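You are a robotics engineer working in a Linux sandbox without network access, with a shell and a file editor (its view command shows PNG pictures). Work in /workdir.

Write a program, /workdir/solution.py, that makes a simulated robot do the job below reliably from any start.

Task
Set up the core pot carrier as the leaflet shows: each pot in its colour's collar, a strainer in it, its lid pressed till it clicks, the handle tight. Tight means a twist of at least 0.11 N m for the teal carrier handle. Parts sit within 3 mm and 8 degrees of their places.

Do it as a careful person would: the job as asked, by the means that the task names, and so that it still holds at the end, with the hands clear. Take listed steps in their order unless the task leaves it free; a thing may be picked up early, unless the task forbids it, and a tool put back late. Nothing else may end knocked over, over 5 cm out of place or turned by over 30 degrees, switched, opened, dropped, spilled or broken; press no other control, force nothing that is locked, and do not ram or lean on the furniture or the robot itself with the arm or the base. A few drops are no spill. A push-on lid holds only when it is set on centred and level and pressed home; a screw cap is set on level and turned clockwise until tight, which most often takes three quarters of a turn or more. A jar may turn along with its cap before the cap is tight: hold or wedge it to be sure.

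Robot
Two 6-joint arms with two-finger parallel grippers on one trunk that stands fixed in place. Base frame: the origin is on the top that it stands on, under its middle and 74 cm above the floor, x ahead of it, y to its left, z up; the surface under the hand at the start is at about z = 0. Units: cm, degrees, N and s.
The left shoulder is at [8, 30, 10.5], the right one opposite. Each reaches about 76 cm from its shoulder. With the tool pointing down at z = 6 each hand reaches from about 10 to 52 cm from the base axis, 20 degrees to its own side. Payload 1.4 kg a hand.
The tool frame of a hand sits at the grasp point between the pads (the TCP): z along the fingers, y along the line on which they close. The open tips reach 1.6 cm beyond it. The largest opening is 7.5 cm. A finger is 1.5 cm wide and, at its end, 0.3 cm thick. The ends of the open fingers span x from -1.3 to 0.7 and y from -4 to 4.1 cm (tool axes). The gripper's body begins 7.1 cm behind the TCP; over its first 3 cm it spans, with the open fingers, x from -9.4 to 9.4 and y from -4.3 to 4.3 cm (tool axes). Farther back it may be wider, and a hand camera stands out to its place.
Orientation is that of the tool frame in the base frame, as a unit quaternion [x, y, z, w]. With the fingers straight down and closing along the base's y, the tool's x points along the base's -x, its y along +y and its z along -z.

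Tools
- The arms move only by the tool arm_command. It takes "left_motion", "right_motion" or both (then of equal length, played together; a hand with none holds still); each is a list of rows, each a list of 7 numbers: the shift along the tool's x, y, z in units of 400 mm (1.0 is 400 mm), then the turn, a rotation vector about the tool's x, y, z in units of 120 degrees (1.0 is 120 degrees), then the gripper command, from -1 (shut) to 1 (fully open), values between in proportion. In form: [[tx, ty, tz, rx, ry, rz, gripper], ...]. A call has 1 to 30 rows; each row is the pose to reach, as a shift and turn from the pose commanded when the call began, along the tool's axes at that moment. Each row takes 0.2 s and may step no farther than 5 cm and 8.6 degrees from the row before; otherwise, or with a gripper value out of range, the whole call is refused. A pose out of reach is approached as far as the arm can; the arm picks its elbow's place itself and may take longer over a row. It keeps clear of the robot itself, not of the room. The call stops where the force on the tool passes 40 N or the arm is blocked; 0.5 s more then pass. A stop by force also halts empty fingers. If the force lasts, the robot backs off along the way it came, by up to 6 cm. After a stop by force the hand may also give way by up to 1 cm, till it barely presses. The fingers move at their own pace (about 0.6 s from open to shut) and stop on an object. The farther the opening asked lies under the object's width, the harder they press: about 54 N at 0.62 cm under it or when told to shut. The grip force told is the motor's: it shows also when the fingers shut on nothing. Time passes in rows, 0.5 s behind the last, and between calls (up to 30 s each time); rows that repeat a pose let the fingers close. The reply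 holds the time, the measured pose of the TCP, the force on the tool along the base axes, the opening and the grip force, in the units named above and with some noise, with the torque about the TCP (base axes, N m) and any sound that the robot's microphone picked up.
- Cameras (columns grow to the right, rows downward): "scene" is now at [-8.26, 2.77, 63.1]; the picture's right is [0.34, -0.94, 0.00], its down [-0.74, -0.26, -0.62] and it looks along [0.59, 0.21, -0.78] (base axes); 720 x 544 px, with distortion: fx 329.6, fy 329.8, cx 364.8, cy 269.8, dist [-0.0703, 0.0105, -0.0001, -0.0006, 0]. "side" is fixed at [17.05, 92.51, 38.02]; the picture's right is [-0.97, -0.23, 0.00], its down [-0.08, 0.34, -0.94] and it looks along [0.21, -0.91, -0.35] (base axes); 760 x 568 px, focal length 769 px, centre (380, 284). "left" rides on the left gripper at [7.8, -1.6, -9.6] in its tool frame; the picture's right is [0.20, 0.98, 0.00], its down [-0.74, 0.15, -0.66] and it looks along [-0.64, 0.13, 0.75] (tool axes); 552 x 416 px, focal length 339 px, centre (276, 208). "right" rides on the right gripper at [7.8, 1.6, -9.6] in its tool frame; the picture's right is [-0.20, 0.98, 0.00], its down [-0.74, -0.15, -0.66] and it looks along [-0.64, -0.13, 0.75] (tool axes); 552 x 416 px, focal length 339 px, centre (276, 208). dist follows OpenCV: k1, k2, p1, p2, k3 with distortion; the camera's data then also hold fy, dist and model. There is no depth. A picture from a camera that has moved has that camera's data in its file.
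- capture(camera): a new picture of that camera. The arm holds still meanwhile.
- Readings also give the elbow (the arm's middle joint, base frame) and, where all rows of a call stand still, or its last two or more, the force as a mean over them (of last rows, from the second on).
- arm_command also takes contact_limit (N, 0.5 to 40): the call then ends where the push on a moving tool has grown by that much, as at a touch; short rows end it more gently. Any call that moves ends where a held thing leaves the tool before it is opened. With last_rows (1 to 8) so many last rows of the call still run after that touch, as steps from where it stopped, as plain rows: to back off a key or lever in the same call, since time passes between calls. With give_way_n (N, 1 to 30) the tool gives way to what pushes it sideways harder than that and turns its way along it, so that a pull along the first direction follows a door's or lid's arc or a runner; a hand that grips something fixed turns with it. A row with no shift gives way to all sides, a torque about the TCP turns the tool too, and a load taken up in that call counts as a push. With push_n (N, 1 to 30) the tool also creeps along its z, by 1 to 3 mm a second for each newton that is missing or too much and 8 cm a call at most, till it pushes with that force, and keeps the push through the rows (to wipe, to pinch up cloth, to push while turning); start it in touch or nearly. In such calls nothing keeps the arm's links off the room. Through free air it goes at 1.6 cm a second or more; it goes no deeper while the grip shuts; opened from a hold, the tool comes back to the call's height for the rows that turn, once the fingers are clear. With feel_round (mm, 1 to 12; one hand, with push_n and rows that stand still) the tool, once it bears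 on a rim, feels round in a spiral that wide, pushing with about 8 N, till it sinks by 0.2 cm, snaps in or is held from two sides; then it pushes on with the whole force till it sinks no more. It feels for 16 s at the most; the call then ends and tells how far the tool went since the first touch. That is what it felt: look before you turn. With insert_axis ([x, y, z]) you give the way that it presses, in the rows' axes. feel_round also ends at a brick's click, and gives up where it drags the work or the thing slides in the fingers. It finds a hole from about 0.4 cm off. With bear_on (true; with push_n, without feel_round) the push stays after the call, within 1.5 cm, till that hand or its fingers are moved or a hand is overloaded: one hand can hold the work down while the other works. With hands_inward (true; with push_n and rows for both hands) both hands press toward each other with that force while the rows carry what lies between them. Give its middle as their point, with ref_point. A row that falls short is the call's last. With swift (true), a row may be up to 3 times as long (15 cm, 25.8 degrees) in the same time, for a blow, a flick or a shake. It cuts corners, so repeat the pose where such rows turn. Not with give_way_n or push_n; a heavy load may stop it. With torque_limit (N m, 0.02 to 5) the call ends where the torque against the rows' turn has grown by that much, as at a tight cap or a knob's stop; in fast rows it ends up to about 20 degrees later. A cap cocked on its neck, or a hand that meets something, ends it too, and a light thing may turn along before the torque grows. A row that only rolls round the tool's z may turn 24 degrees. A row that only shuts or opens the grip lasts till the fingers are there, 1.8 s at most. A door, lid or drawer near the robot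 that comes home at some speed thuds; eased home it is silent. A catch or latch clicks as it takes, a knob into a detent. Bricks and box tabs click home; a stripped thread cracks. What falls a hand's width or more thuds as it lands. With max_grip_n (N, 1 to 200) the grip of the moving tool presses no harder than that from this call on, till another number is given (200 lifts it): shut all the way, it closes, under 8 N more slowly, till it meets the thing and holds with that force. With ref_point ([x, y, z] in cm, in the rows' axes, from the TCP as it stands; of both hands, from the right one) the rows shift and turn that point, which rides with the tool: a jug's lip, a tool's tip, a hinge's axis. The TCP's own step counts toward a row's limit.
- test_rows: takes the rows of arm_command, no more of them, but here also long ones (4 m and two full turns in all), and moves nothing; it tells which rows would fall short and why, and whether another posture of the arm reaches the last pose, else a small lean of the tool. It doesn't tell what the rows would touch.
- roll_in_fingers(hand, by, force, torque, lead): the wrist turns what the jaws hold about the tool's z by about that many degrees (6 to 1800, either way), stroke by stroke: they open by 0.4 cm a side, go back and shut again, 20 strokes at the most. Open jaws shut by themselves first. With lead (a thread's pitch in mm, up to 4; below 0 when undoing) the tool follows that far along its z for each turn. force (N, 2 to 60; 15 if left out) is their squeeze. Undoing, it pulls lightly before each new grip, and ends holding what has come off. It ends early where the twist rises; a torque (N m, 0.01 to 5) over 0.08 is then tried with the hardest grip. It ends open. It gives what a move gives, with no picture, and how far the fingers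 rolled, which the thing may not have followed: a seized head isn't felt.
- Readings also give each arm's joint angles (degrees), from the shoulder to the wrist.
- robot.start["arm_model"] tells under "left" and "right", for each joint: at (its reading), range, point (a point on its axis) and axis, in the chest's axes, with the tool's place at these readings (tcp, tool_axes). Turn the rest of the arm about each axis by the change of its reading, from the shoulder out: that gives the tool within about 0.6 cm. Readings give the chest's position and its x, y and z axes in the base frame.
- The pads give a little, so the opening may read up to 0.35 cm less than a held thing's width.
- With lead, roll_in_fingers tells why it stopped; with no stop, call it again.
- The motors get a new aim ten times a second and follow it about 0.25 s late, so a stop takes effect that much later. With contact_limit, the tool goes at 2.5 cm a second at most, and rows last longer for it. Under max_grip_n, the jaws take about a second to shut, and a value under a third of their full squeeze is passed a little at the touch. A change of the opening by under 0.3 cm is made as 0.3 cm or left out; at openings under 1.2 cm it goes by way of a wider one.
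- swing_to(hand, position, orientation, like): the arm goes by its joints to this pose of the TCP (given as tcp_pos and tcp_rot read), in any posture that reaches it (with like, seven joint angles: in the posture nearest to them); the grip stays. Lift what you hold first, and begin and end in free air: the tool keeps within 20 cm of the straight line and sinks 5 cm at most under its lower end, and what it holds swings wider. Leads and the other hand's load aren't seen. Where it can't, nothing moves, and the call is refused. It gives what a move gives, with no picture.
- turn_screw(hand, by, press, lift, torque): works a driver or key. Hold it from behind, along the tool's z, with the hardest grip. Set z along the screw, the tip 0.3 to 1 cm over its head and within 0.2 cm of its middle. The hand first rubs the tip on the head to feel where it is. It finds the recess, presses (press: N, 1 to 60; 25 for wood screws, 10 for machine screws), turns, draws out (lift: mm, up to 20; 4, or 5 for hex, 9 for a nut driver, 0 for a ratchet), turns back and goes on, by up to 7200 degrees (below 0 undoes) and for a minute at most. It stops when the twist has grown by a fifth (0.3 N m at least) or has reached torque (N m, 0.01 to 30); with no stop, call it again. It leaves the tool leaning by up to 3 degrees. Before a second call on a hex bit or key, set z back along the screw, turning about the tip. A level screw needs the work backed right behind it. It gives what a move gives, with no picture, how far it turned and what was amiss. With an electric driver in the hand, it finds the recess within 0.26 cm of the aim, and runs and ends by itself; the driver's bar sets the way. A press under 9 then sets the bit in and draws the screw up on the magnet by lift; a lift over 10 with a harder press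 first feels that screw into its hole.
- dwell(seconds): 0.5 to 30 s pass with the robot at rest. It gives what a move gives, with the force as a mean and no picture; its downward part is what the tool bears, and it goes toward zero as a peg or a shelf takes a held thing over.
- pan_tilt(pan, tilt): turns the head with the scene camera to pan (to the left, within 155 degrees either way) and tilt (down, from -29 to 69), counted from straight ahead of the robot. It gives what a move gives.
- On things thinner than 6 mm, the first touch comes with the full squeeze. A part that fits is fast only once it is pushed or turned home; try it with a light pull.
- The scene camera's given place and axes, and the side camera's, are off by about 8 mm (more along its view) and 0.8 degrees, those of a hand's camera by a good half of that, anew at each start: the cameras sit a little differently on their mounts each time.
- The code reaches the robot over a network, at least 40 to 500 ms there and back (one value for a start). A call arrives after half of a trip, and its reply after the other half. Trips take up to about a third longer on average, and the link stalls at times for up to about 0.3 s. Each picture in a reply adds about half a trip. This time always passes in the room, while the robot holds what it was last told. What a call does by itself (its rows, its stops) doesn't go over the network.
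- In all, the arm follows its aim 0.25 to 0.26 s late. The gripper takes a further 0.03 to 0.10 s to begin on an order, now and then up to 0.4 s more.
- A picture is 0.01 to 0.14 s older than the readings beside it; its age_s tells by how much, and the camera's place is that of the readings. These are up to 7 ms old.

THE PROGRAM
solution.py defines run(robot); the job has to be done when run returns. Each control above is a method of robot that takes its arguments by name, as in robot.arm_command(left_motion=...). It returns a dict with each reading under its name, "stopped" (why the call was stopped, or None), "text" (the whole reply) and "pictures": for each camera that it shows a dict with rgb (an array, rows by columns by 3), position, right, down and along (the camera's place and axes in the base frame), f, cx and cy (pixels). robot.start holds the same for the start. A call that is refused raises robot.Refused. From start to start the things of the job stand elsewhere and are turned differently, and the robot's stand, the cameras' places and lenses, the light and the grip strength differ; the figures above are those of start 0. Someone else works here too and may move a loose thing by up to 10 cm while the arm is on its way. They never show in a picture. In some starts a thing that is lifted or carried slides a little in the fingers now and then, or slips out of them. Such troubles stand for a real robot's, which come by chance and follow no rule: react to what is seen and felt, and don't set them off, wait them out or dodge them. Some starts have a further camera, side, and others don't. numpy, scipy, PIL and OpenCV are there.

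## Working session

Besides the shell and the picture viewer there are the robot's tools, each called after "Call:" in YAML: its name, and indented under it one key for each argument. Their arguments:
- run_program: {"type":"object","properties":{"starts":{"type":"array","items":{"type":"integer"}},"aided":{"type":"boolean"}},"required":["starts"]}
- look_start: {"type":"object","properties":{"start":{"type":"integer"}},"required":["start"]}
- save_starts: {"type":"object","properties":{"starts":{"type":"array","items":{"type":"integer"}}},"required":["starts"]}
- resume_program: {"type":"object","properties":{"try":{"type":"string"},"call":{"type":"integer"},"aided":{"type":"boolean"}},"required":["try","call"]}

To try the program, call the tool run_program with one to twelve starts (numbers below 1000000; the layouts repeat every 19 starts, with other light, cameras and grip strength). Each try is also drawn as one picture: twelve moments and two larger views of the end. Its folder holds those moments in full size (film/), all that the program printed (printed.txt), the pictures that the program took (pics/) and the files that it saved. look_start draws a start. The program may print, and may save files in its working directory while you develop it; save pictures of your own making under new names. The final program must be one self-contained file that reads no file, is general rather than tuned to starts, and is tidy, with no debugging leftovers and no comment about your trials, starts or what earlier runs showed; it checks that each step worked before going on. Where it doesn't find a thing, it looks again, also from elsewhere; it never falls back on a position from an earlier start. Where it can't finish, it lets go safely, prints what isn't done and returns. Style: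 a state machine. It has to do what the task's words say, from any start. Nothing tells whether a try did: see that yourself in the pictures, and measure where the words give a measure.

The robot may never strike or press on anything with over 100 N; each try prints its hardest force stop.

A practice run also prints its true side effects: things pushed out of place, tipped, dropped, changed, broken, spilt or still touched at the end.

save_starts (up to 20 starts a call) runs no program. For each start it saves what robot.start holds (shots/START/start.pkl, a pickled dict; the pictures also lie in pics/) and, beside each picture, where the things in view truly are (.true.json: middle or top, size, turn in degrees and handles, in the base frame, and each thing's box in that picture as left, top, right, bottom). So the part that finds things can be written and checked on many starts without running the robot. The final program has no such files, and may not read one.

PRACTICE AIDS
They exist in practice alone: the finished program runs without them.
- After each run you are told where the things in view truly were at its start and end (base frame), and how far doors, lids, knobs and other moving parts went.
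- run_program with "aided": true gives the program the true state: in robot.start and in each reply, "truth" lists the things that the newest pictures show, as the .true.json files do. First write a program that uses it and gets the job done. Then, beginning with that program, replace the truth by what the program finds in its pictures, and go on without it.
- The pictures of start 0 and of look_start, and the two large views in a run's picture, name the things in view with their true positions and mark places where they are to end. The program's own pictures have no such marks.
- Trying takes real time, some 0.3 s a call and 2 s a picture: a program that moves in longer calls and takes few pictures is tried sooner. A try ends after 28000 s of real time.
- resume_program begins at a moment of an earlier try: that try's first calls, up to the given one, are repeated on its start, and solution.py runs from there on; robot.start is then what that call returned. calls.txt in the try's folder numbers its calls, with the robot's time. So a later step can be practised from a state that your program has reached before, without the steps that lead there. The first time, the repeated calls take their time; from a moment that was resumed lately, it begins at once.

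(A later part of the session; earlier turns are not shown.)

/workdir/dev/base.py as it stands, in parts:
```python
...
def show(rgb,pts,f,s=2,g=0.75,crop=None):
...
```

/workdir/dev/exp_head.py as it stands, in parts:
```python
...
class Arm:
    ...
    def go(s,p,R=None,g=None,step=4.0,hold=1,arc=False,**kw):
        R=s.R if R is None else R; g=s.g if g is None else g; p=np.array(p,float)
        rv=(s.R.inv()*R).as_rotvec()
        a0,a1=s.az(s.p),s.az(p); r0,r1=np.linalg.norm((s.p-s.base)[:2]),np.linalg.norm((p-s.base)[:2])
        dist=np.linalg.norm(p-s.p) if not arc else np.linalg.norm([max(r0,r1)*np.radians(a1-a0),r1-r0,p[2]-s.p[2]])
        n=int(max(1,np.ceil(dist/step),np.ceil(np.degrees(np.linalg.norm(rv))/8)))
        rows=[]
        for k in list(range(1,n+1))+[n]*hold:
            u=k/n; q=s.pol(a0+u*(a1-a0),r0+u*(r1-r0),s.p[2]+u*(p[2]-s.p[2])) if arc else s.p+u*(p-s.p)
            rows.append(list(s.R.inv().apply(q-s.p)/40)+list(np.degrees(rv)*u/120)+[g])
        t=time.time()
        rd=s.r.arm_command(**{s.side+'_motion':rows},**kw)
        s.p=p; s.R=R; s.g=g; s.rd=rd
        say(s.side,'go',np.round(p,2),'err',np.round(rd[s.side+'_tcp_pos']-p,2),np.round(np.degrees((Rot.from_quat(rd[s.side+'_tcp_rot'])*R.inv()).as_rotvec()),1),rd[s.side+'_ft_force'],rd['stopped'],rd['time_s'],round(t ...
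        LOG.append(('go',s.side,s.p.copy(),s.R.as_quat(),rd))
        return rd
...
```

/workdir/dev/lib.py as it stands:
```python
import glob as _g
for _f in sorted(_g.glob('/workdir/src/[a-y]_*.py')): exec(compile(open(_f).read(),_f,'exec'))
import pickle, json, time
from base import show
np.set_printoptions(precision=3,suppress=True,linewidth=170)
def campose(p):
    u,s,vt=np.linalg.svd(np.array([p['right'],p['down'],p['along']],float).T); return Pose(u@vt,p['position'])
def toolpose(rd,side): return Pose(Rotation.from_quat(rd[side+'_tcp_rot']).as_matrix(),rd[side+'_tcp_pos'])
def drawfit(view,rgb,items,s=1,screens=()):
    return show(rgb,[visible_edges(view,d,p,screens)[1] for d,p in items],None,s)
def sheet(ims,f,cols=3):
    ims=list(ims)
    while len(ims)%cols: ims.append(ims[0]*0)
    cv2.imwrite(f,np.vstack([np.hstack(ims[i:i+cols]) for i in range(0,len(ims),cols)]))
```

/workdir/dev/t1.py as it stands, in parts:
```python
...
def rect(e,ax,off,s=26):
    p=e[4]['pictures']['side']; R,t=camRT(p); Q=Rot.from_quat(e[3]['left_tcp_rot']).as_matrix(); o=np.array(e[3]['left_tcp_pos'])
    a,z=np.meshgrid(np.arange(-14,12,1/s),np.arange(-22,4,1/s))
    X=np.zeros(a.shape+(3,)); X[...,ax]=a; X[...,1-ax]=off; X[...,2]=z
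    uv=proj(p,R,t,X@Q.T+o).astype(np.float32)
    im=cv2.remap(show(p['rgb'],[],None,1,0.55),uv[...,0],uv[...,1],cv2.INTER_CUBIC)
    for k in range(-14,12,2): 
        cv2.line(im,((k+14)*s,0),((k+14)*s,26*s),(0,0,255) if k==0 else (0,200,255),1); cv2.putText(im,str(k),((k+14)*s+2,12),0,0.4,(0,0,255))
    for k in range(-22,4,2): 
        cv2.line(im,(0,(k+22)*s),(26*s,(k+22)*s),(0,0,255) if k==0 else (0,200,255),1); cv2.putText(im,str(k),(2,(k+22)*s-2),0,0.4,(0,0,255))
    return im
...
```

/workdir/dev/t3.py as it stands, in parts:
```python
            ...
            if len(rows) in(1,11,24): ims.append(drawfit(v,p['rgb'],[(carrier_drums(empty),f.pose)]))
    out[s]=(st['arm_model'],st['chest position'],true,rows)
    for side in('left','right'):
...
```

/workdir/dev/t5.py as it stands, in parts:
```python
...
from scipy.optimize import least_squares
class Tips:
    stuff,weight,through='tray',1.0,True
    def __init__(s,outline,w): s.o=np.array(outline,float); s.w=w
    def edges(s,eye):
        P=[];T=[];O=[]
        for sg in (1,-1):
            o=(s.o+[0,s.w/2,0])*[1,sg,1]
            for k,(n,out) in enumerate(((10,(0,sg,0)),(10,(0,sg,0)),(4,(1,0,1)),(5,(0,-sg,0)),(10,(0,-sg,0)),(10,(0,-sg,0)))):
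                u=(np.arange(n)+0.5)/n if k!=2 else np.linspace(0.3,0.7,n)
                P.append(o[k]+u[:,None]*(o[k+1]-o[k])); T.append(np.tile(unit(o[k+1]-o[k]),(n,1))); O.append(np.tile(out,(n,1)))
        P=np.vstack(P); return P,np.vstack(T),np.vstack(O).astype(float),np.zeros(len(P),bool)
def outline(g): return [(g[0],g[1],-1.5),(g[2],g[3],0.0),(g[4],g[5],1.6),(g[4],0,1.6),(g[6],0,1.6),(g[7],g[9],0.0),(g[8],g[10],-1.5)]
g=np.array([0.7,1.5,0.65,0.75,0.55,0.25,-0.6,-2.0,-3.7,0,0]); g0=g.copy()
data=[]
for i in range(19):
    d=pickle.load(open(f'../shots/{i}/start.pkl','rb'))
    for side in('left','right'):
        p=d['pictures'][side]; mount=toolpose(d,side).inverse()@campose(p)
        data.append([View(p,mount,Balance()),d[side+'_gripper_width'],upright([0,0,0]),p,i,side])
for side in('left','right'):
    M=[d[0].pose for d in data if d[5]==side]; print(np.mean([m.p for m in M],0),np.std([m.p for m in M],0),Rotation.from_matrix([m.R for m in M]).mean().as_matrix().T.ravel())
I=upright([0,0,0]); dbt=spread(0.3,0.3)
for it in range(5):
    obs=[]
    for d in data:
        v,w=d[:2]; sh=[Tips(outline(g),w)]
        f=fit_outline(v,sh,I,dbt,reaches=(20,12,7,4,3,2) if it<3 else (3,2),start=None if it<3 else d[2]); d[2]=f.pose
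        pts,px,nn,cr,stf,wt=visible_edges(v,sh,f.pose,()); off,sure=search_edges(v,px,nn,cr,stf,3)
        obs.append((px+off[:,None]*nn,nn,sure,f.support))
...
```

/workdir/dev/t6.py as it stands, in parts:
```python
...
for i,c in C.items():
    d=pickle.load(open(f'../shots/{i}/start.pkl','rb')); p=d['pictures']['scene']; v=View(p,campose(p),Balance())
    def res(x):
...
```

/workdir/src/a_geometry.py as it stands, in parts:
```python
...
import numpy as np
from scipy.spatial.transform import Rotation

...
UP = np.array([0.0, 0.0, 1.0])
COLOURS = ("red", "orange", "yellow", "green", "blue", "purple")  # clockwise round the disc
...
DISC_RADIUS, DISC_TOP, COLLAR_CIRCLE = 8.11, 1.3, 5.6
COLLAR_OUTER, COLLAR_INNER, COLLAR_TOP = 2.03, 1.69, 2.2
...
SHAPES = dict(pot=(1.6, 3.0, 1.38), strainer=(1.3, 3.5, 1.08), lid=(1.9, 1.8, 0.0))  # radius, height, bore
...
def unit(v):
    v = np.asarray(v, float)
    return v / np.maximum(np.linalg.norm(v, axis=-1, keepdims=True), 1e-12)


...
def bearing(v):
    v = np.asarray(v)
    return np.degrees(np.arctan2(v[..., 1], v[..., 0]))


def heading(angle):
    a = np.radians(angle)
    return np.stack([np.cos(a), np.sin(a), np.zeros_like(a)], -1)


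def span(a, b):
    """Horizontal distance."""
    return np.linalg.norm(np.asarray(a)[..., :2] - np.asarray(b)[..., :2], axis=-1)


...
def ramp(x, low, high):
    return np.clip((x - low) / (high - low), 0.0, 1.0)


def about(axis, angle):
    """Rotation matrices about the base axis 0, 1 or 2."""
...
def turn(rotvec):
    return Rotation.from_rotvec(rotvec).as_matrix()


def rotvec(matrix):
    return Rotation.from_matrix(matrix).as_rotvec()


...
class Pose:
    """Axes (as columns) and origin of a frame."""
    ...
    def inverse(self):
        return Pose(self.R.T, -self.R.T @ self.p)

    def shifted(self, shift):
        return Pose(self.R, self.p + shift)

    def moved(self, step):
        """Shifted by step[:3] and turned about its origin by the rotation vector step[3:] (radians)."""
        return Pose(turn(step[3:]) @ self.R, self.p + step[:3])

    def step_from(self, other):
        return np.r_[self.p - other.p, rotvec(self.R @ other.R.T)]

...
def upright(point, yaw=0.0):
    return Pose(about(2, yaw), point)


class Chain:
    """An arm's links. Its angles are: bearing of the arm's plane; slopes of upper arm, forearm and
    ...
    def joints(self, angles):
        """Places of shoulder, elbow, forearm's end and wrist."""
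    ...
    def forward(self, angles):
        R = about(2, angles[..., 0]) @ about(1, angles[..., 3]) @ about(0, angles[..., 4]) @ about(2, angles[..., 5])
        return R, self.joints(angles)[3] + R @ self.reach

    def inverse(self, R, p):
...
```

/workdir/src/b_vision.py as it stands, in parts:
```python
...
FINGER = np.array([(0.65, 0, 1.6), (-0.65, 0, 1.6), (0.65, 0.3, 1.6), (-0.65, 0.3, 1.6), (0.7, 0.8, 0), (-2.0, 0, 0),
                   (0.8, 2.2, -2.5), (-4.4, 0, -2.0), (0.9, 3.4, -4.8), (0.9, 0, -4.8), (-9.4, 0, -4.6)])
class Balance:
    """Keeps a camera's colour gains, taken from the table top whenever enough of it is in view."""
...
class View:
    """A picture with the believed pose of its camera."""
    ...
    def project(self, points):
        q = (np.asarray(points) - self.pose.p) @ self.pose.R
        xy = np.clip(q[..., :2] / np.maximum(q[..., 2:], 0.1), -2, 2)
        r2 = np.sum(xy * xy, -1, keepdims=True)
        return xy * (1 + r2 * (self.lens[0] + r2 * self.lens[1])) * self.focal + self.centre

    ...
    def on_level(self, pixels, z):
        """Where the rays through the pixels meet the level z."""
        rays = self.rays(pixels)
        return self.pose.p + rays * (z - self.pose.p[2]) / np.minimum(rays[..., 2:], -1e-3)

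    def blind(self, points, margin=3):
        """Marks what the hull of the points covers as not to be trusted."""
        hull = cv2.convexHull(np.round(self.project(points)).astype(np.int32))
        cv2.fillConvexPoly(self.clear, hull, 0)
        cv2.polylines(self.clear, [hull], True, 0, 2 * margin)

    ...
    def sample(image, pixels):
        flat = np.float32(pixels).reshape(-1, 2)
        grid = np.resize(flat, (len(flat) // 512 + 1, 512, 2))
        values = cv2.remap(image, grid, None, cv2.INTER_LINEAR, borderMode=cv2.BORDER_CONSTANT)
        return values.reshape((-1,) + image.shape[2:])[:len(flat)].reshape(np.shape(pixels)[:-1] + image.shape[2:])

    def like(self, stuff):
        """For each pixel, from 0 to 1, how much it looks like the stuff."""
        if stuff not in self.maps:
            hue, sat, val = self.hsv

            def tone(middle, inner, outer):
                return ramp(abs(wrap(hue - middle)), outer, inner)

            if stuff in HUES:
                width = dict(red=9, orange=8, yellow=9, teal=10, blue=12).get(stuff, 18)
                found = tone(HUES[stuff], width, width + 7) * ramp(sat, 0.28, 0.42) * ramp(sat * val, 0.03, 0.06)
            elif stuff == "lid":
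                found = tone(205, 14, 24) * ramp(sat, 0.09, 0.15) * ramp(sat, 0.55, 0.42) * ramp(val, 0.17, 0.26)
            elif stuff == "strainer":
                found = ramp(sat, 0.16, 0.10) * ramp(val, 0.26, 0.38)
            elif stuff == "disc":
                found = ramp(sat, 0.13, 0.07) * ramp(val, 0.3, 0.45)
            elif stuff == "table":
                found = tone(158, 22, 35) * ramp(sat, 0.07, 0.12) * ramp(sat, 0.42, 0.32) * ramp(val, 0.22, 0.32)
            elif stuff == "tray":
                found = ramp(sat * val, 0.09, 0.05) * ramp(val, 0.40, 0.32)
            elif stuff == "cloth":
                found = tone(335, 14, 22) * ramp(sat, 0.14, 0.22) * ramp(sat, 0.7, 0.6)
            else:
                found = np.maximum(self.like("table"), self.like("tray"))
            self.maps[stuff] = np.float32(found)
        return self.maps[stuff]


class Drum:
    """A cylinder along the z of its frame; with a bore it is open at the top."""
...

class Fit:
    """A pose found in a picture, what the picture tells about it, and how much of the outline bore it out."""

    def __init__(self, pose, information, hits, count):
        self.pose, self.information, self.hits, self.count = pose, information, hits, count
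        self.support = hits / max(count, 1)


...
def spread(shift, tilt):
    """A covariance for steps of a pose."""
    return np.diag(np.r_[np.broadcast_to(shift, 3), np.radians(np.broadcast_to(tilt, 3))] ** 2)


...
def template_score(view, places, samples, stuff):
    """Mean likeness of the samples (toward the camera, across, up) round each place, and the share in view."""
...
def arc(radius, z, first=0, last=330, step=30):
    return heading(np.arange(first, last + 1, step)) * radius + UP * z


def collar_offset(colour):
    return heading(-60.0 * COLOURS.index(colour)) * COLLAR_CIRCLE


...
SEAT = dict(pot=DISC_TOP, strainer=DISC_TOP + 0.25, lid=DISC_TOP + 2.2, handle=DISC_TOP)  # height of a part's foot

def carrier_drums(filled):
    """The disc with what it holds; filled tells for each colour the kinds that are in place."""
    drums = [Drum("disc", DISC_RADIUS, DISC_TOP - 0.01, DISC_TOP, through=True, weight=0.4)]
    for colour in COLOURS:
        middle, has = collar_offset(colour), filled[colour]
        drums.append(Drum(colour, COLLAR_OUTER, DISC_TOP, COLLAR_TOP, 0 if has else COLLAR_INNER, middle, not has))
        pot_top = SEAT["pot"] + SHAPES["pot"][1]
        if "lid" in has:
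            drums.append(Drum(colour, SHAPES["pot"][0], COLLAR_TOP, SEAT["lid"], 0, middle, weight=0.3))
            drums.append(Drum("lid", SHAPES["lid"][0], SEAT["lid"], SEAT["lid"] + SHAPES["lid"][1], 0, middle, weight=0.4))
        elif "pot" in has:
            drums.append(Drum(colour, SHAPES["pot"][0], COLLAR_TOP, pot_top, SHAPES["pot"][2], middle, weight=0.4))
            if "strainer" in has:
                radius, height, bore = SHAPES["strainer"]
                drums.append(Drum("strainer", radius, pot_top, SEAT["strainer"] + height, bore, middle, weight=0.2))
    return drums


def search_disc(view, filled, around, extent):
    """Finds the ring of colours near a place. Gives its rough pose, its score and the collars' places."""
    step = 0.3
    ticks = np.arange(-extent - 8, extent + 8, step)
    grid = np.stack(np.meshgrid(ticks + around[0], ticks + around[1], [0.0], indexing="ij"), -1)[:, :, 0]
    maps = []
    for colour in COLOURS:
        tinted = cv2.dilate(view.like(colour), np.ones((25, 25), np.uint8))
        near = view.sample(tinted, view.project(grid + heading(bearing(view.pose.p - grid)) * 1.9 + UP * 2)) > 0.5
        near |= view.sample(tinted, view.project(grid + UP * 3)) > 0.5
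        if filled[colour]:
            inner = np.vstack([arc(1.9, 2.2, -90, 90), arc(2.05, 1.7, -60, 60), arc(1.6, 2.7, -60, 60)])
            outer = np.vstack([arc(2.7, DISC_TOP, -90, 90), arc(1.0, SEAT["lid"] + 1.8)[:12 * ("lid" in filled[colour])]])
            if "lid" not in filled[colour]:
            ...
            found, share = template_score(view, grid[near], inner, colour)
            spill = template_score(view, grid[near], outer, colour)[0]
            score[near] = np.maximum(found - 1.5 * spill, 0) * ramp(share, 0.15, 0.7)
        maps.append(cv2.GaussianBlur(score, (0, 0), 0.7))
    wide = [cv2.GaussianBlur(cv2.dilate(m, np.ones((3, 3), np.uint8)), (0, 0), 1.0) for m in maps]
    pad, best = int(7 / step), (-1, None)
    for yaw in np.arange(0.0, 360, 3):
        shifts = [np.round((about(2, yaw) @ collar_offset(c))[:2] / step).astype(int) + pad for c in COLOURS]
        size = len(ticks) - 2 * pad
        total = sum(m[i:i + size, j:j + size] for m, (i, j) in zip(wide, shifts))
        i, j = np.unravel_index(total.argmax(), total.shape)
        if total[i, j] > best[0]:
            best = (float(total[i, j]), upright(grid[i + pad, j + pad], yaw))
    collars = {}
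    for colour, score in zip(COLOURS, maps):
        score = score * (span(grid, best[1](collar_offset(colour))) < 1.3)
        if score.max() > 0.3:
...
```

```bash
cd /workdir && python - <<'E'
import re
s=open('src/b_vision.py').read()
s=s.replace('''            elif stuff == "cloth":''','''            elif stuff == "paper":
                found = tone(45, 25, 45) * ramp(sat, 0.015, 0.04) * ramp(sat, 0.3, 0.22) * ramp(val, 0.3, 0.45)
            elif stuff == "cloth":''')
s=s.replace('''class Fit:
    """A pose found in a picture, what the picture tells about it, and how much of the outline bore it out."""

    def __init__(self, pose, information, hits, count):
        self.pose, self.information, self.hits, self.count = pose, information, hits, count
        self.support = hits / max(count, 1)
''','''class Tips:
    """The outline of both fingertips at an opening, as the hand's own camera sees it."""

    stuff, weight = "tray", 1.0
    CORNERS = np.array([(0.48, 0.63, 0), (0.54, 0.275, 1.6), (0.54, 0, 1.6), (-0.59, 0, 1.6), (-2.08, 0.02, 0),
                        (-3.5, 0.14, -1.5)])
    SIDES = ((10, (0, 1, 0)), (3, (1, 0, 1)), (5, (0, -1, 0)), (10, (0, -1, 0)), (10, (0, -1, 0)))

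    def __init__(self, opening):
        self.opening = opening

    def edges(self, eye):
        rows = []
        for mirror in ((1, 1, 1), (1, -1, 1)):
            corners = (self.CORNERS + (0, self.opening / 2, 0)) * mirror
            for first, second, (count, out) in zip(corners, corners[1:], self.SIDES):
                for share in (np.arange(count) + 0.5) / count:
                    rows.append((first + share * (second - first), unit(second - first), np.multiply(out, mirror)))
        return (*np.array(rows).transpose(1, 0, 2), np.zeros(len(rows), bool))


class Fit:
    """A pose found in a picture, what the picture tells about it, and how much of the outline bore it out."""

    def __init__(self, pose, information, hits, count):
        self.pose, self.information, self.hits, self.count = pose, information, hits, count
        self.support = hits / max(count, 1)
''')
s=s.replace('''def carrier_drums(filled):
    """The disc with what it holds; filled tells for each colour the kinds that are in place."""
    drums = [Drum("disc", DISC_RADIUS, DISC_TOP - 0.01, DISC_TOP, through=True, weight=0.4)]
    for colour in COLOURS:
        middle, has = collar_offset(colour), filled[colour]
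        drums.append(Drum(colour, COLLAR_OUTER, DISC_TOP, COLLAR_TOP, 0 if has else COLLAR_INNER, middle, not has))
        pot_top = SEAT["pot"] + SHAPES["pot"][1]
        if "lid" in has:
            drums.append(Drum(colour, SHAPES["pot"][0], COLLAR_TOP, SEAT["lid"], 0, middle, weight=0.3))
            drums.append(Drum("lid", SHAPES["lid"][0], SEAT["lid"], SEAT["lid"] + SHAPES["lid"][1], 0, middle, weight=0.4))
        elif "pot" in has:
            drums.append(Drum(colour, SHAPES["pot"][0], COLLAR_TOP, pot_top, SHAPES["pot"][2], middle, weight=0.4))
            if "strainer" in has:
                radius, height, bore = SHAPES["strainer"]
                drums.append(Drum("strainer", radius, pot_top, SEAT["strainer"] + height, bore, middle, weight=0.2))
    return drums
''','''def carrier_drums(filled):
    """The disc and its collars; filled tells for each colour the kinds that are in place."""
    drums = [Drum("disc", DISC_RADIUS, DISC_TOP - 0.01, DISC_TOP, through=True, weight=0.4)]
    return drums + [Drum(colour, COLLAR_OUTER, DISC_TOP, COLLAR_TOP, 0 if filled[colour] else COLLAR_INNER,
                         collar_offset(colour), not filled[colour]) for colour in COLOURS]
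''')
s+='''

def level_grid(around, extent, step):
    ticks = np.arange(-extent, extent + step / 2, step)
    return np.stack(np.meshgrid(ticks + around[0], ticks + around[1], [0.0], indexing="ij"), -1)[:, :, 0]


def search_standing(view, kind, stuff, places):
    """The places where an upright part seems to stand, the likeliest first."""
    radius, height, _ = SHAPES[kind]
    places = places[view.sample(view.like(stuff), view.project(places + UP * 0.7 * height)) > 0.3]
    if not len(places):
        return []
    inner = np.vstack([arc(radius - 0.2, height, 0, 320, 40), arc(radius, 0.5, -60, 60), arc(radius, height - 0.4, -60, 60),
                       arc(radius / 2, height, 0, 270, 90)])
    outer = np.vstack([arc(radius + 0.6, 0.0, -90, 90), arc(radius + 0.6, height, 90, 270),
                       arc(radius + 0.5, height / 2, 90, 270, 180)])
    found, share = template_score(view, places, inner, stuff)
    score = (found - 1.2 * template_score(view, places, outer, stuff)[0]) * ramp(share, 0.3, 0.7)
    peaks = []
    while score.max() > 0.3 and len(peaks) < 12:
        near = span(places, places[score.argmax()]) < 1.6 * radius
        top = near & (score > 0.9 * score.max())
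        peaks.append(np.average(places[top], 0, score[top]))
        score[near] = 0
    return peaks


def patches(mask, least):
    """The pixels (column, row) of each connected patch, the largest first."""
    _, labels, stats, _ = cv2.connectedComponentsWithStats(np.uint8(mask))
    order = 1 + np.argsort(-stats[1:, cv2.CC_STAT_AREA])
    return [np.argwhere(labels == k)[:, ::-1] for k in order if stats[k, cv2.CC_STAT_AREA] >= least]


def table_outline(view):
    """Points round the part of the table top that is in view."""
    mask = cv2.morphologyEx(np.uint8(view.like("table") > 0.8), cv2.MORPH_OPEN, np.ones((9, 9), np.uint8))
    found = patches(mask, 2500)
    return np.float32(view.on_level(np.vstack(found)[::7], 0.0)[:, :2]) if found else np.zeros((0, 2), np.float32)


LEAFLET_WIDTH, LEAFLET_HEIGHT, LEAFLET_LEAN = 41.5, 30.0, 28.0


def search_leaflet(view):
    """The frame of the leaflet's face, at the middle of its foot with x into it, or None."""
    def face(across, up):
        return np.array([(0, a * LEAFLET_WIDTH / 2, u) for a in across for u in up]) @ about(1, LEAFLET_LEAN).T

    row = np.linspace(-0.95, 0.95, 12)
    paper = cv2.dilate(view.like("paper"), np.ones((5, 5), np.uint8))
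    groups = ((face(row, (4, 11, 18, 25, 28.5)), paper, 1.5), (face((-1.12, 1.12), (4, 11, 18, 25)), paper, -0.7),
              (face(row, (0.6, 1.5)), view.like("table"), -1.0), (face(row, (0,)) - (0.6, 0, 0), view.like("table"), 0.6),
              (face((-1.06, 1.06), (0.5, 2)), view.like("table"), 0.3), (face((-0.97, 0.97), (0.8, 2)), view.like("table"), -0.3))
    seeds = np.argwhere(cv2.blur(paper, (61, 61)) > 0.45)[::50, ::-1]
    if not len(seeds):
        return None
    seeds = view.on_level(seeds, LEAFLET_HEIGHT * 0.45)
    seeds = seeds[span(seeds, np.zeros(3)) < 95]
    if not len(seeds):
        return None
    place = np.median(seeds, 0)
    yaw = bearing(place)
    for extent, step, turns in ((18, 1.5, np.arange(-60, 61, 5)), (2, 0.33, np.arange(-5, 5.1, 1))):
        places, scores = level_grid(place, extent, step).reshape(-1, 3), []
        for change in turns:
            scores.append(0)
            for points, image, weight in groups:
                pixels = view.project(places[:, None] + points @ about(2, yaw + change).T)
                clear = view.sample(view.clear, pixels)
                scores[-1] += weight * (view.sample(image, pixels) * clear).sum(1) / (clear.sum(1) + 1)
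        k, m = np.unravel_index(np.argmax(scores), np.shape(scores))
        place, yaw = places[m], yaw + turns[k]
    return Pose(about(2, yaw) @ about(1, LEAFLET_LEAN), place) if np.max(scores) > 1.0 else None
'''
s=s.replace('''    step = 0.3
    ticks = np.arange(-extent - 8, extent + 8, step)
    grid = np.stack(np.meshgrid(ticks + around[0], ticks + around[1], [0.0], indexing="ij"), -1)[:, :, 0]
    maps = []''','''    step, maps = 0.3, []
    grid = level_grid(around, extent + 8, step)''').replace("size = len(ticks) - 2 * pad","size = len(grid) - 2 * pad")
open('src/b_vision.py','w').write(s)
E
cat > src/c_belief.py <<'E'
# ---------------------------------------------------------------------------------------------- believing

def skew(v):
    return np.cross(np.eye(3), v)


class Frame:
    """Something with an uncertain pose in the frame of its parent, or of the base if it has none."""

    def __init__(self, belief, parent, local, doubt):
        self.parent, self.local = parent, local
        belief.enrol(self, doubt)

    def pose(self):
        return self.parent.pose() @ self.local if self.parent else self.local

    def slopes(self, pivot):
        """How a frame at pivot that it carries moves with its errors."""
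        R = self.parent.pose().R if self.parent else np.eye(3)
        return np.block([[R, -skew(pivot - self.pose().p) @ R], [np.zeros((3, 3)), R]])

    def nudge(self, step):
        self.local = self.local.moved(step)


class Belief:
    """One Kalman filter over the errors of the arms, the cameras and the things."""

    def __init__(self):
        self.members, self.P = [], np.zeros((0, 0))

    def enrol(self, member, doubt):
        member.slot = np.arange(len(self.P), len(self.P) + len(doubt))
        self.members.append(member)
        self.P = block_diag(self.P, doubt)

    def loosen(self, slot, doubt, kept=1.0):
        """Scales the errors in slot by kept and adds fresh doubt to them."""
        kept = np.broadcast_to(kept, len(slot))
        self.P[slot] *= kept[:, None]
        self.P[:, slot] *= kept
        self.P[np.ix_(slot, slot)] += doubt

    def slopes(self, frame, other):
        """How the frame moves against the other with each error."""
        pivot, J = frame.pose().p, np.zeros((6, len(self.P)))
        for link, sign in ((frame, 1), (other, -1)):
            while link:
                J[:, link.slot] += sign * link.slopes(pivot)
                link = link.parent
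        return J

    def doubt(self, frame, other):
        J = self.slopes(frame, other)
        return J @ self.P @ J.T

    def attach(self, frame, parent):
        """Lets the frame ride with another parent from now on."""
        into = parent.pose().inverse() if parent else upright(np.zeros(3))
        J = block_diag(into.R, into.R) @ self.slopes(frame, parent)
        rows = J @ self.P
        self.P[frame.slot], self.P[:, frame.slot] = rows, rows.T
        self.P[np.ix_(frame.slot, frame.slot)] = rows @ J.T
        frame.parent, frame.local = parent, into @ frame.pose()

    def absorb(self, frame, camera, fit, noise):
        """Takes in a fit that was made with the frame's pose as its prior, and with doubt plus noise."""
        J = self.slopes(frame, camera)
        cross = self.P @ J.T
        doubt = J @ cross + noise
        pull = (fit.information + np.linalg.inv(doubt)) @ fit.pose.step_from(frame.pose())
        gain = cross @ np.linalg.inv(np.eye(6) + fit.information @ doubt)
        self.P -= gain @ fit.information @ cross.T
        self.P = (self.P + self.P.T) / 2
        for member in self.members:
            member.nudge(gain[member.slot] @ pull)
E
cat > src/d_arm.py <<'E'
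# ---------------------------------------------------------------------------------------------- moving

WIDE = 7.5
FINGER_POINTS = np.array([  # x, y from the inner face, z and a radius
    (0.55, 0.28, 1.6, 0), (-0.55, 0.28, 1.6, 0), (0.55, 0, 1.6, 0), (-0.55, 0, 1.6, 0), (0.55, 0.45, 0.8, 0),
    (-1.3, 0.3, 0.8, 0), (0.55, 0.65, 0, 0), (-0.7, 0.65, 0, 0), (-2.1, 0.3, 0, 0.1), (0.5, 0.8, -1.5, 0.4),
    (-1.4, 0.8, -1.5, 0.4), (-3.5, 0.2, -1.5, 0.4), (0.4, 1.5, -3.5, 0.8), (-3, 1.2, -3.5, 0.8), (-6.3, 0.2, -3.5, 0.7),
    (0.3, 2.2, -5, 1.0), (-4, 1.8, -5, 1.0), (-9.1, 0.2, -4.9, 1.0)])
BODY_POINTS = np.array([(x, y, -8, 1.8) for x in (-8.4, -4.4, -0.4) for y in (-3.2, 0, 3.2)]
                       + [(-4.4, 0, z, 3.8) for z in (-11, -14, -17)] + [(2.5, 0, -11.6, 1.8)])


class Stopped(Exception):
    """A move ended before its last row."""


class Arm:
    """An arm, whose hand truly lies off its readings by joint offsets, play and sag under its own weight."""

    parent = None
    PLAY = np.array([0.14, 0.04, 0.04, 0.07, 0.07, 0.07])

    def __init__(self, link, side, belief):
        start = link.robot.start
        self.link, self.side, self.belief = link, side, belief
        self.chain = Chain(start["arm_model"][side], np.array(start["chest position"]))
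        self.sign = 1 if side == "left" else -1
        self.errors = np.r_[np.zeros(12), 0.1, 0.1, 0.9, 2.2]
        belief.enrol(self, np.diag(np.r_[np.full(6, 2.0), self.PLAY, 0.25, 0.3, 0.8, 0.6] ** 2))
        self.angles, self.grip, self.held = None, 1.0, None
        self.note(start)
        self.mount = self.read.inverse() @ camera_pose(start["pictures"][side])
        self.camera = Camera(belief, side, self, self.mount, spread(0.35, 0.35))

    def note(self, reply):
        self.opening, self.force = reply[self.side + "_gripper_width"], np.array(reply[self.side + "_ft_force"])
        self.note_pose(Pose(Rotation.from_quat(reply[self.side + "_tcp_rot"]).as_matrix(), reply[self.side + "_tcp_pos"]))

    def note_pose(self, read):
        angles = self.chain.inverse(read.R, read.p)
        if self.angles is not None:
            change = angles - self.angles
            change[2:4] -= change[1:3].copy()
            kept = np.exp(-np.maximum(abs(change) - 0.05, 0) / 0.8)
            self.errors[6:12] *= kept
            self.belief.loosen(self.slot[6:12], np.diag(self.PLAY ** 2 * (1 - kept ** 2)), kept)
            self.belief.loosen(self.slot[:6], np.diag(1e-5 * np.minimum(abs(change), 30)))
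        self.read, self.angles = read, angles
        self.nudge(0.0)

    def torques(self, angles):
        """What the weights of the links put on shoulder, elbow and the wrist's two bending joints (N m)."""
        shoulder, elbow, fore, wrist = self.chain.joints(angles)
        R, p = self.chain.forward(angles)
        masses = ((0.8, (shoulder + elbow) / 2), (0.6, elbow), (0.6, (elbow + fore) / 2), (0.4, fore), (0.7, wrist),
                  (0.65, p + R @ (-4.4, 0, -9)))
        across, sideways = self.axes(angles)
        pivots = ((shoulder, across, 0), (elbow, across, 2), (fore, across, 4), (wrist, sideways, 5))
        return 0.098 * np.stack([sum(mass * np.sum(np.cross(pivot - at, UP) * axis, -1) for mass, at in masses[first:])
                                 for pivot, axis, first in pivots], -1)

    @staticmethod
    def axes(angles):
        return heading(angles[..., 0] + 90), (about(2, angles[..., 0]) @ about(1, angles[..., 3]))[..., 0]

    def correction(self, angles):
        change = np.zeros_like(angles) + self.errors[:6] + self.errors[6:12]
        change[..., 1:5] += self.errors[12:] * self.torques(angles)
        change[..., 1:4] = np.cumsum(change[..., 1:4], -1)
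        return change

    def readings_for(self, angles):
        return angles - self.correction(angles - self.correction(angles))

    def nudge(self, step):
        self.errors += step
        self.true = self.angles + self.correction(self.angles)
        self.hand = Pose(*self.chain.forward(self.true))

    def pose(self):
        return self.hand

    def slopes(self, pivot):
        shoulder, elbow, fore, wrist = self.chain.joints(self.true)
        across, sideways = self.axes(self.true)
        axes = np.array([UP, across, across, across, sideways, self.hand.axis]) * np.pi / 180
        twists = np.c_[np.cross(axes, pivot - np.array([self.chain.base, shoulder, elbow, fore, wrist, wrist])), axes].T
        return np.c_[twists, twists, twists[:, 1:5] * self.torques(self.angles)]

    def margin(self, angles):
        return self.chain.margin(self.readings_for(angles))

    def balls(self, angles, opening):
        """Middles and radii of balls that cover the hand and then, in the last four, the end of the forearm."""
        finger = FINGER_POINTS + (0, opening / 2, 0, 0)
        points = np.vstack([finger, finger * (1, -1, 1, 1), BODY_POINTS, (7.9, -1.6 * self.sign, -11.2, 2.6)])
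        R, p = self.chain.forward(angles)
        _, elbow, fore, wrist = self.chain.joints(angles)
        links = np.stack([wrist - 5.5 * self.axes(angles)[1], fore, (2 * fore + elbow) / 3, (fore + 2 * elbow) / 3], -2)
        hand = points[:, :3] @ np.swapaxes(R, -1, -2) + p[..., None, :]
        return np.concatenate([hand, links], -2), np.r_[points[:, 3], 3.6, 4.8, 4, 4]

    def hulls(self, own):
        """Sets of points whose hulls cover the arm in a picture; its own camera needs the fingers exactly."""
        shapes = [self.hand((FINGER + (0, self.opening / 2, 0)) * (1, sign, 1)) for sign in (1, -1)]
        cube = np.array(np.meshgrid(*[(-0.8, 0.8)] * 3)).reshape(3, -1).T
        shoulder, elbow, fore, wrist = self.chain.joints(self.true)
        limbs = [(self.chain.base + 3 * UP, shoulder, 5.0), (shoulder, elbow, 4.5)]
        if not own:
            limbs += [(elbow, fore, 4.5), (fore, wrist, 5.5), (wrist, self.hand((-4.4, 0, -8)), 6.0),
                      (self.hand((-4.4, 0, -11.5)), self.camera.pose().p, 2.0)]
        return shapes + [np.vstack([a + size * cube, b + size * cube]) for a, b, size in limbs]

    def line(self, target, start=None, count=12):
        """Joint angles along the straight way of the hand to a pose."""
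        start = start or self.hand
        steps = np.linspace(0, 1, count)[:, None] * target.step_from(start)
        return self.chain.inverse(turn(steps[:, 3:]) @ start.R, start.p + steps[:, :3])

    def rows(self, path):
        R, p = self.chain.forward(self.readings_for(path))
        turns = np.degrees(rotvec(self.read.R.T @ R))
        return np.c_[(p - self.read.p) @ self.read.R / 40, turns / 120, np.full(len(path), self.grip)].tolist()

    def send(self, rows, **options):
        return self.link.call("arm_command", **{self.side + "_motion": rows}, **options)

    def follow(self, path, pace=3.5, opening=None, rest=0, **options):
        """Moves through the joint angles of path, by pace cm a row at most. Gives the last reply."""
        if opening is not None:
            self.grip = float(np.clip((opening - 3.8) / 3.75, -1, 1))
        R, p = self.chain.forward(path)
        turns = np.degrees(np.linalg.norm(rotvec(np.swapaxes(R[:-1], 1, 2) @ R[1:]), axis=1))
        effort = np.r_[0, np.cumsum(np.maximum(np.linalg.norm(np.diff(p, axis=0), axis=1) / pace, turns / 6.5) + 1e-6)]
        marks = np.linspace(0, effort[-1], int(np.ceil(effort[-1])) + 1)[1:]
        points = np.stack([np.interp(marks, effort, column) for column in path.T], 1)
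        pieces = np.array_split(points, int(np.ceil(len(points) / 24)))
        for piece in pieces:
            rows = self.rows(piece)
            reply = self.send(rows + rows[-1:] * (rest if piece is pieces[-1] else 0), **options)
            if reply["stopped"] or "out of reach" in reply["text"]:
                raise Stopped(reply["stopped"] or "out of reach")
        return reply

    def glide(self, target, pace=2.0, **options):
        return self.follow(self.line(target), pace, **options)

    def rise(self, height, pace=2.0, **options):
        return self.glide(self.hand.shifted(height * UP), pace, **options)

    def jaws(self, opening, rest=2, **options):
        self.grip = float(np.clip((opening - 3.8) / 3.75, -1, 1))
        return self.send([[0.0] * 6 + [self.grip]] * rest, **options)


def camera_pose(picture):
    u, _, vt = np.linalg.svd(np.array([picture["right"], picture["down"], picture["along"]], float).T)
    return Pose(u @ vt, picture["position"])


class Camera(Frame):
    def __init__(self, belief, name, parent, local, doubt):
        super().__init__(belief, parent, local, doubt)
        self.name, self.balance = name, Balance()


class Link:
    """The robot's controls; passes each reply's readings on to the arms."""

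    def __init__(self, robot, belief):
        self.robot, self.clicks = robot, 0
        self.arms = [Arm(self, side, belief) for side in ("left", "right")]

    def call(self, control, **arguments):
        reply = getattr(self.robot, control)(**arguments)
        if "left_tcp_pos" in reply:
            for arm in self.arms:
                arm.note(reply)
        self.clicks += "click" in reply.get("text", "")
        return reply
E
sed -i 's/^from scipy.spatial.transform import Rotation/from scipy.linalg import block_diag\nfrom scipy.spatial.transform import Rotation/' src/a_geometry.py
cd dev && cat > t7.py <<'E'
from lib import *
ims=[]
for i in range(19):
    d=pickle.load(open(f'../shots/{i}/start.pkl','rb')); p=d['pictures']['scene']; v=View(p,campose(p),Balance())
    class Rb: start=d
    B=Belief(); L=Link(Rb,B)
    for a in L.arms:
        for h in a.hulls(False): v.blind(h)
    t=time.time(); P=search_leaflet(v); print(i,P and (P.p,bearing(P.R[:,0]).round(0)),round(time.time()-t,2))
    pts=[]
    if P: pts.append(v.project(P(np.array([(0,y,z) for y in np.linspace(-20.75,20.75,20) for z in (0,30)]+[(0,y,z) for y in (-20.75,20.75) for z in np.linspace(0,30,20)]))))
    H=cv2.convexHull(table_outline(v))[:,0]; pts.append(v.project(np.c_[H,H[:,0]*0]))
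    im=show(np.uint8(p['rgb']*(0.5+0.5*v.clear[...,None])),pts,None,1); ims.append(cv2.resize(im,None,fx=.6,fy=.6,interpolation=cv2.INTER_AREA))
sheet(ims[:12],'../tmp/a.png',3)
E
python t7.py
```

```text
0 (array([53.726, 12.547,  0.   ]), np.float64(1.0)) 0.2
1 (array([ 51.164, -17.512,   0.   ]), np.float64(-1.0)) 0.19
2 (array([44.153,  7.621,  0.   ]), np.float64(44.0)) 0.17
3 (array([ 52.694, -27.403,   0.   ]), np.float64(-1.0)) 0.22
4 (array([ 45.387, -26.216,   0.   ]), np.float64(1.0)) 0.21
5 (array([ 52.378, -14.049,   0.   ]), np.float64(0.0)) 0.16
6 (array([55.296, 14.487,  0.   ]), np.float64(-0.0)) 0.14
7 (array([ 52.062, -18.782,   0.   ]), np.float64(-1.0)) 0.18
8 (array([ 48.25 , -17.318,   0.   ]), np.float64(0.0)) 0.16
9 (array([ 45.042, -28.2  ,   0.   ]), np.float64(1.0)) 0.16
10 (array([ 42.624, -23.556,   0.   ]), np.float64(-1.0)) 0.19
11 (array([ 52.307, -13.594,   0.   ]), np.float64(-1.0)) 0.21
12 (array([ 55.278, -25.043,   0.   ]), np.float64(1.0)) 0.21
13 (array([52.789,  0.588,  0.   ]), np.float64(44.0)) 0.18
14 (array([ 51.016, -16.572,   0.   ]), np.float64(1.0)) 0.18
15 (array([52.256, 14.326,  0.   ]), np.float64(1.0)) 0.2
16 (array([ 48.656, -23.752,   0.   ]), np.float64(-1.0)) 0.21
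17 (array([45.147,  7.458,  0.   ]), np.float64(48.0)) 0.2
18 (array([ 52.591, -21.624,   0.   ]), np.float64(-0.0)) 0.17
```

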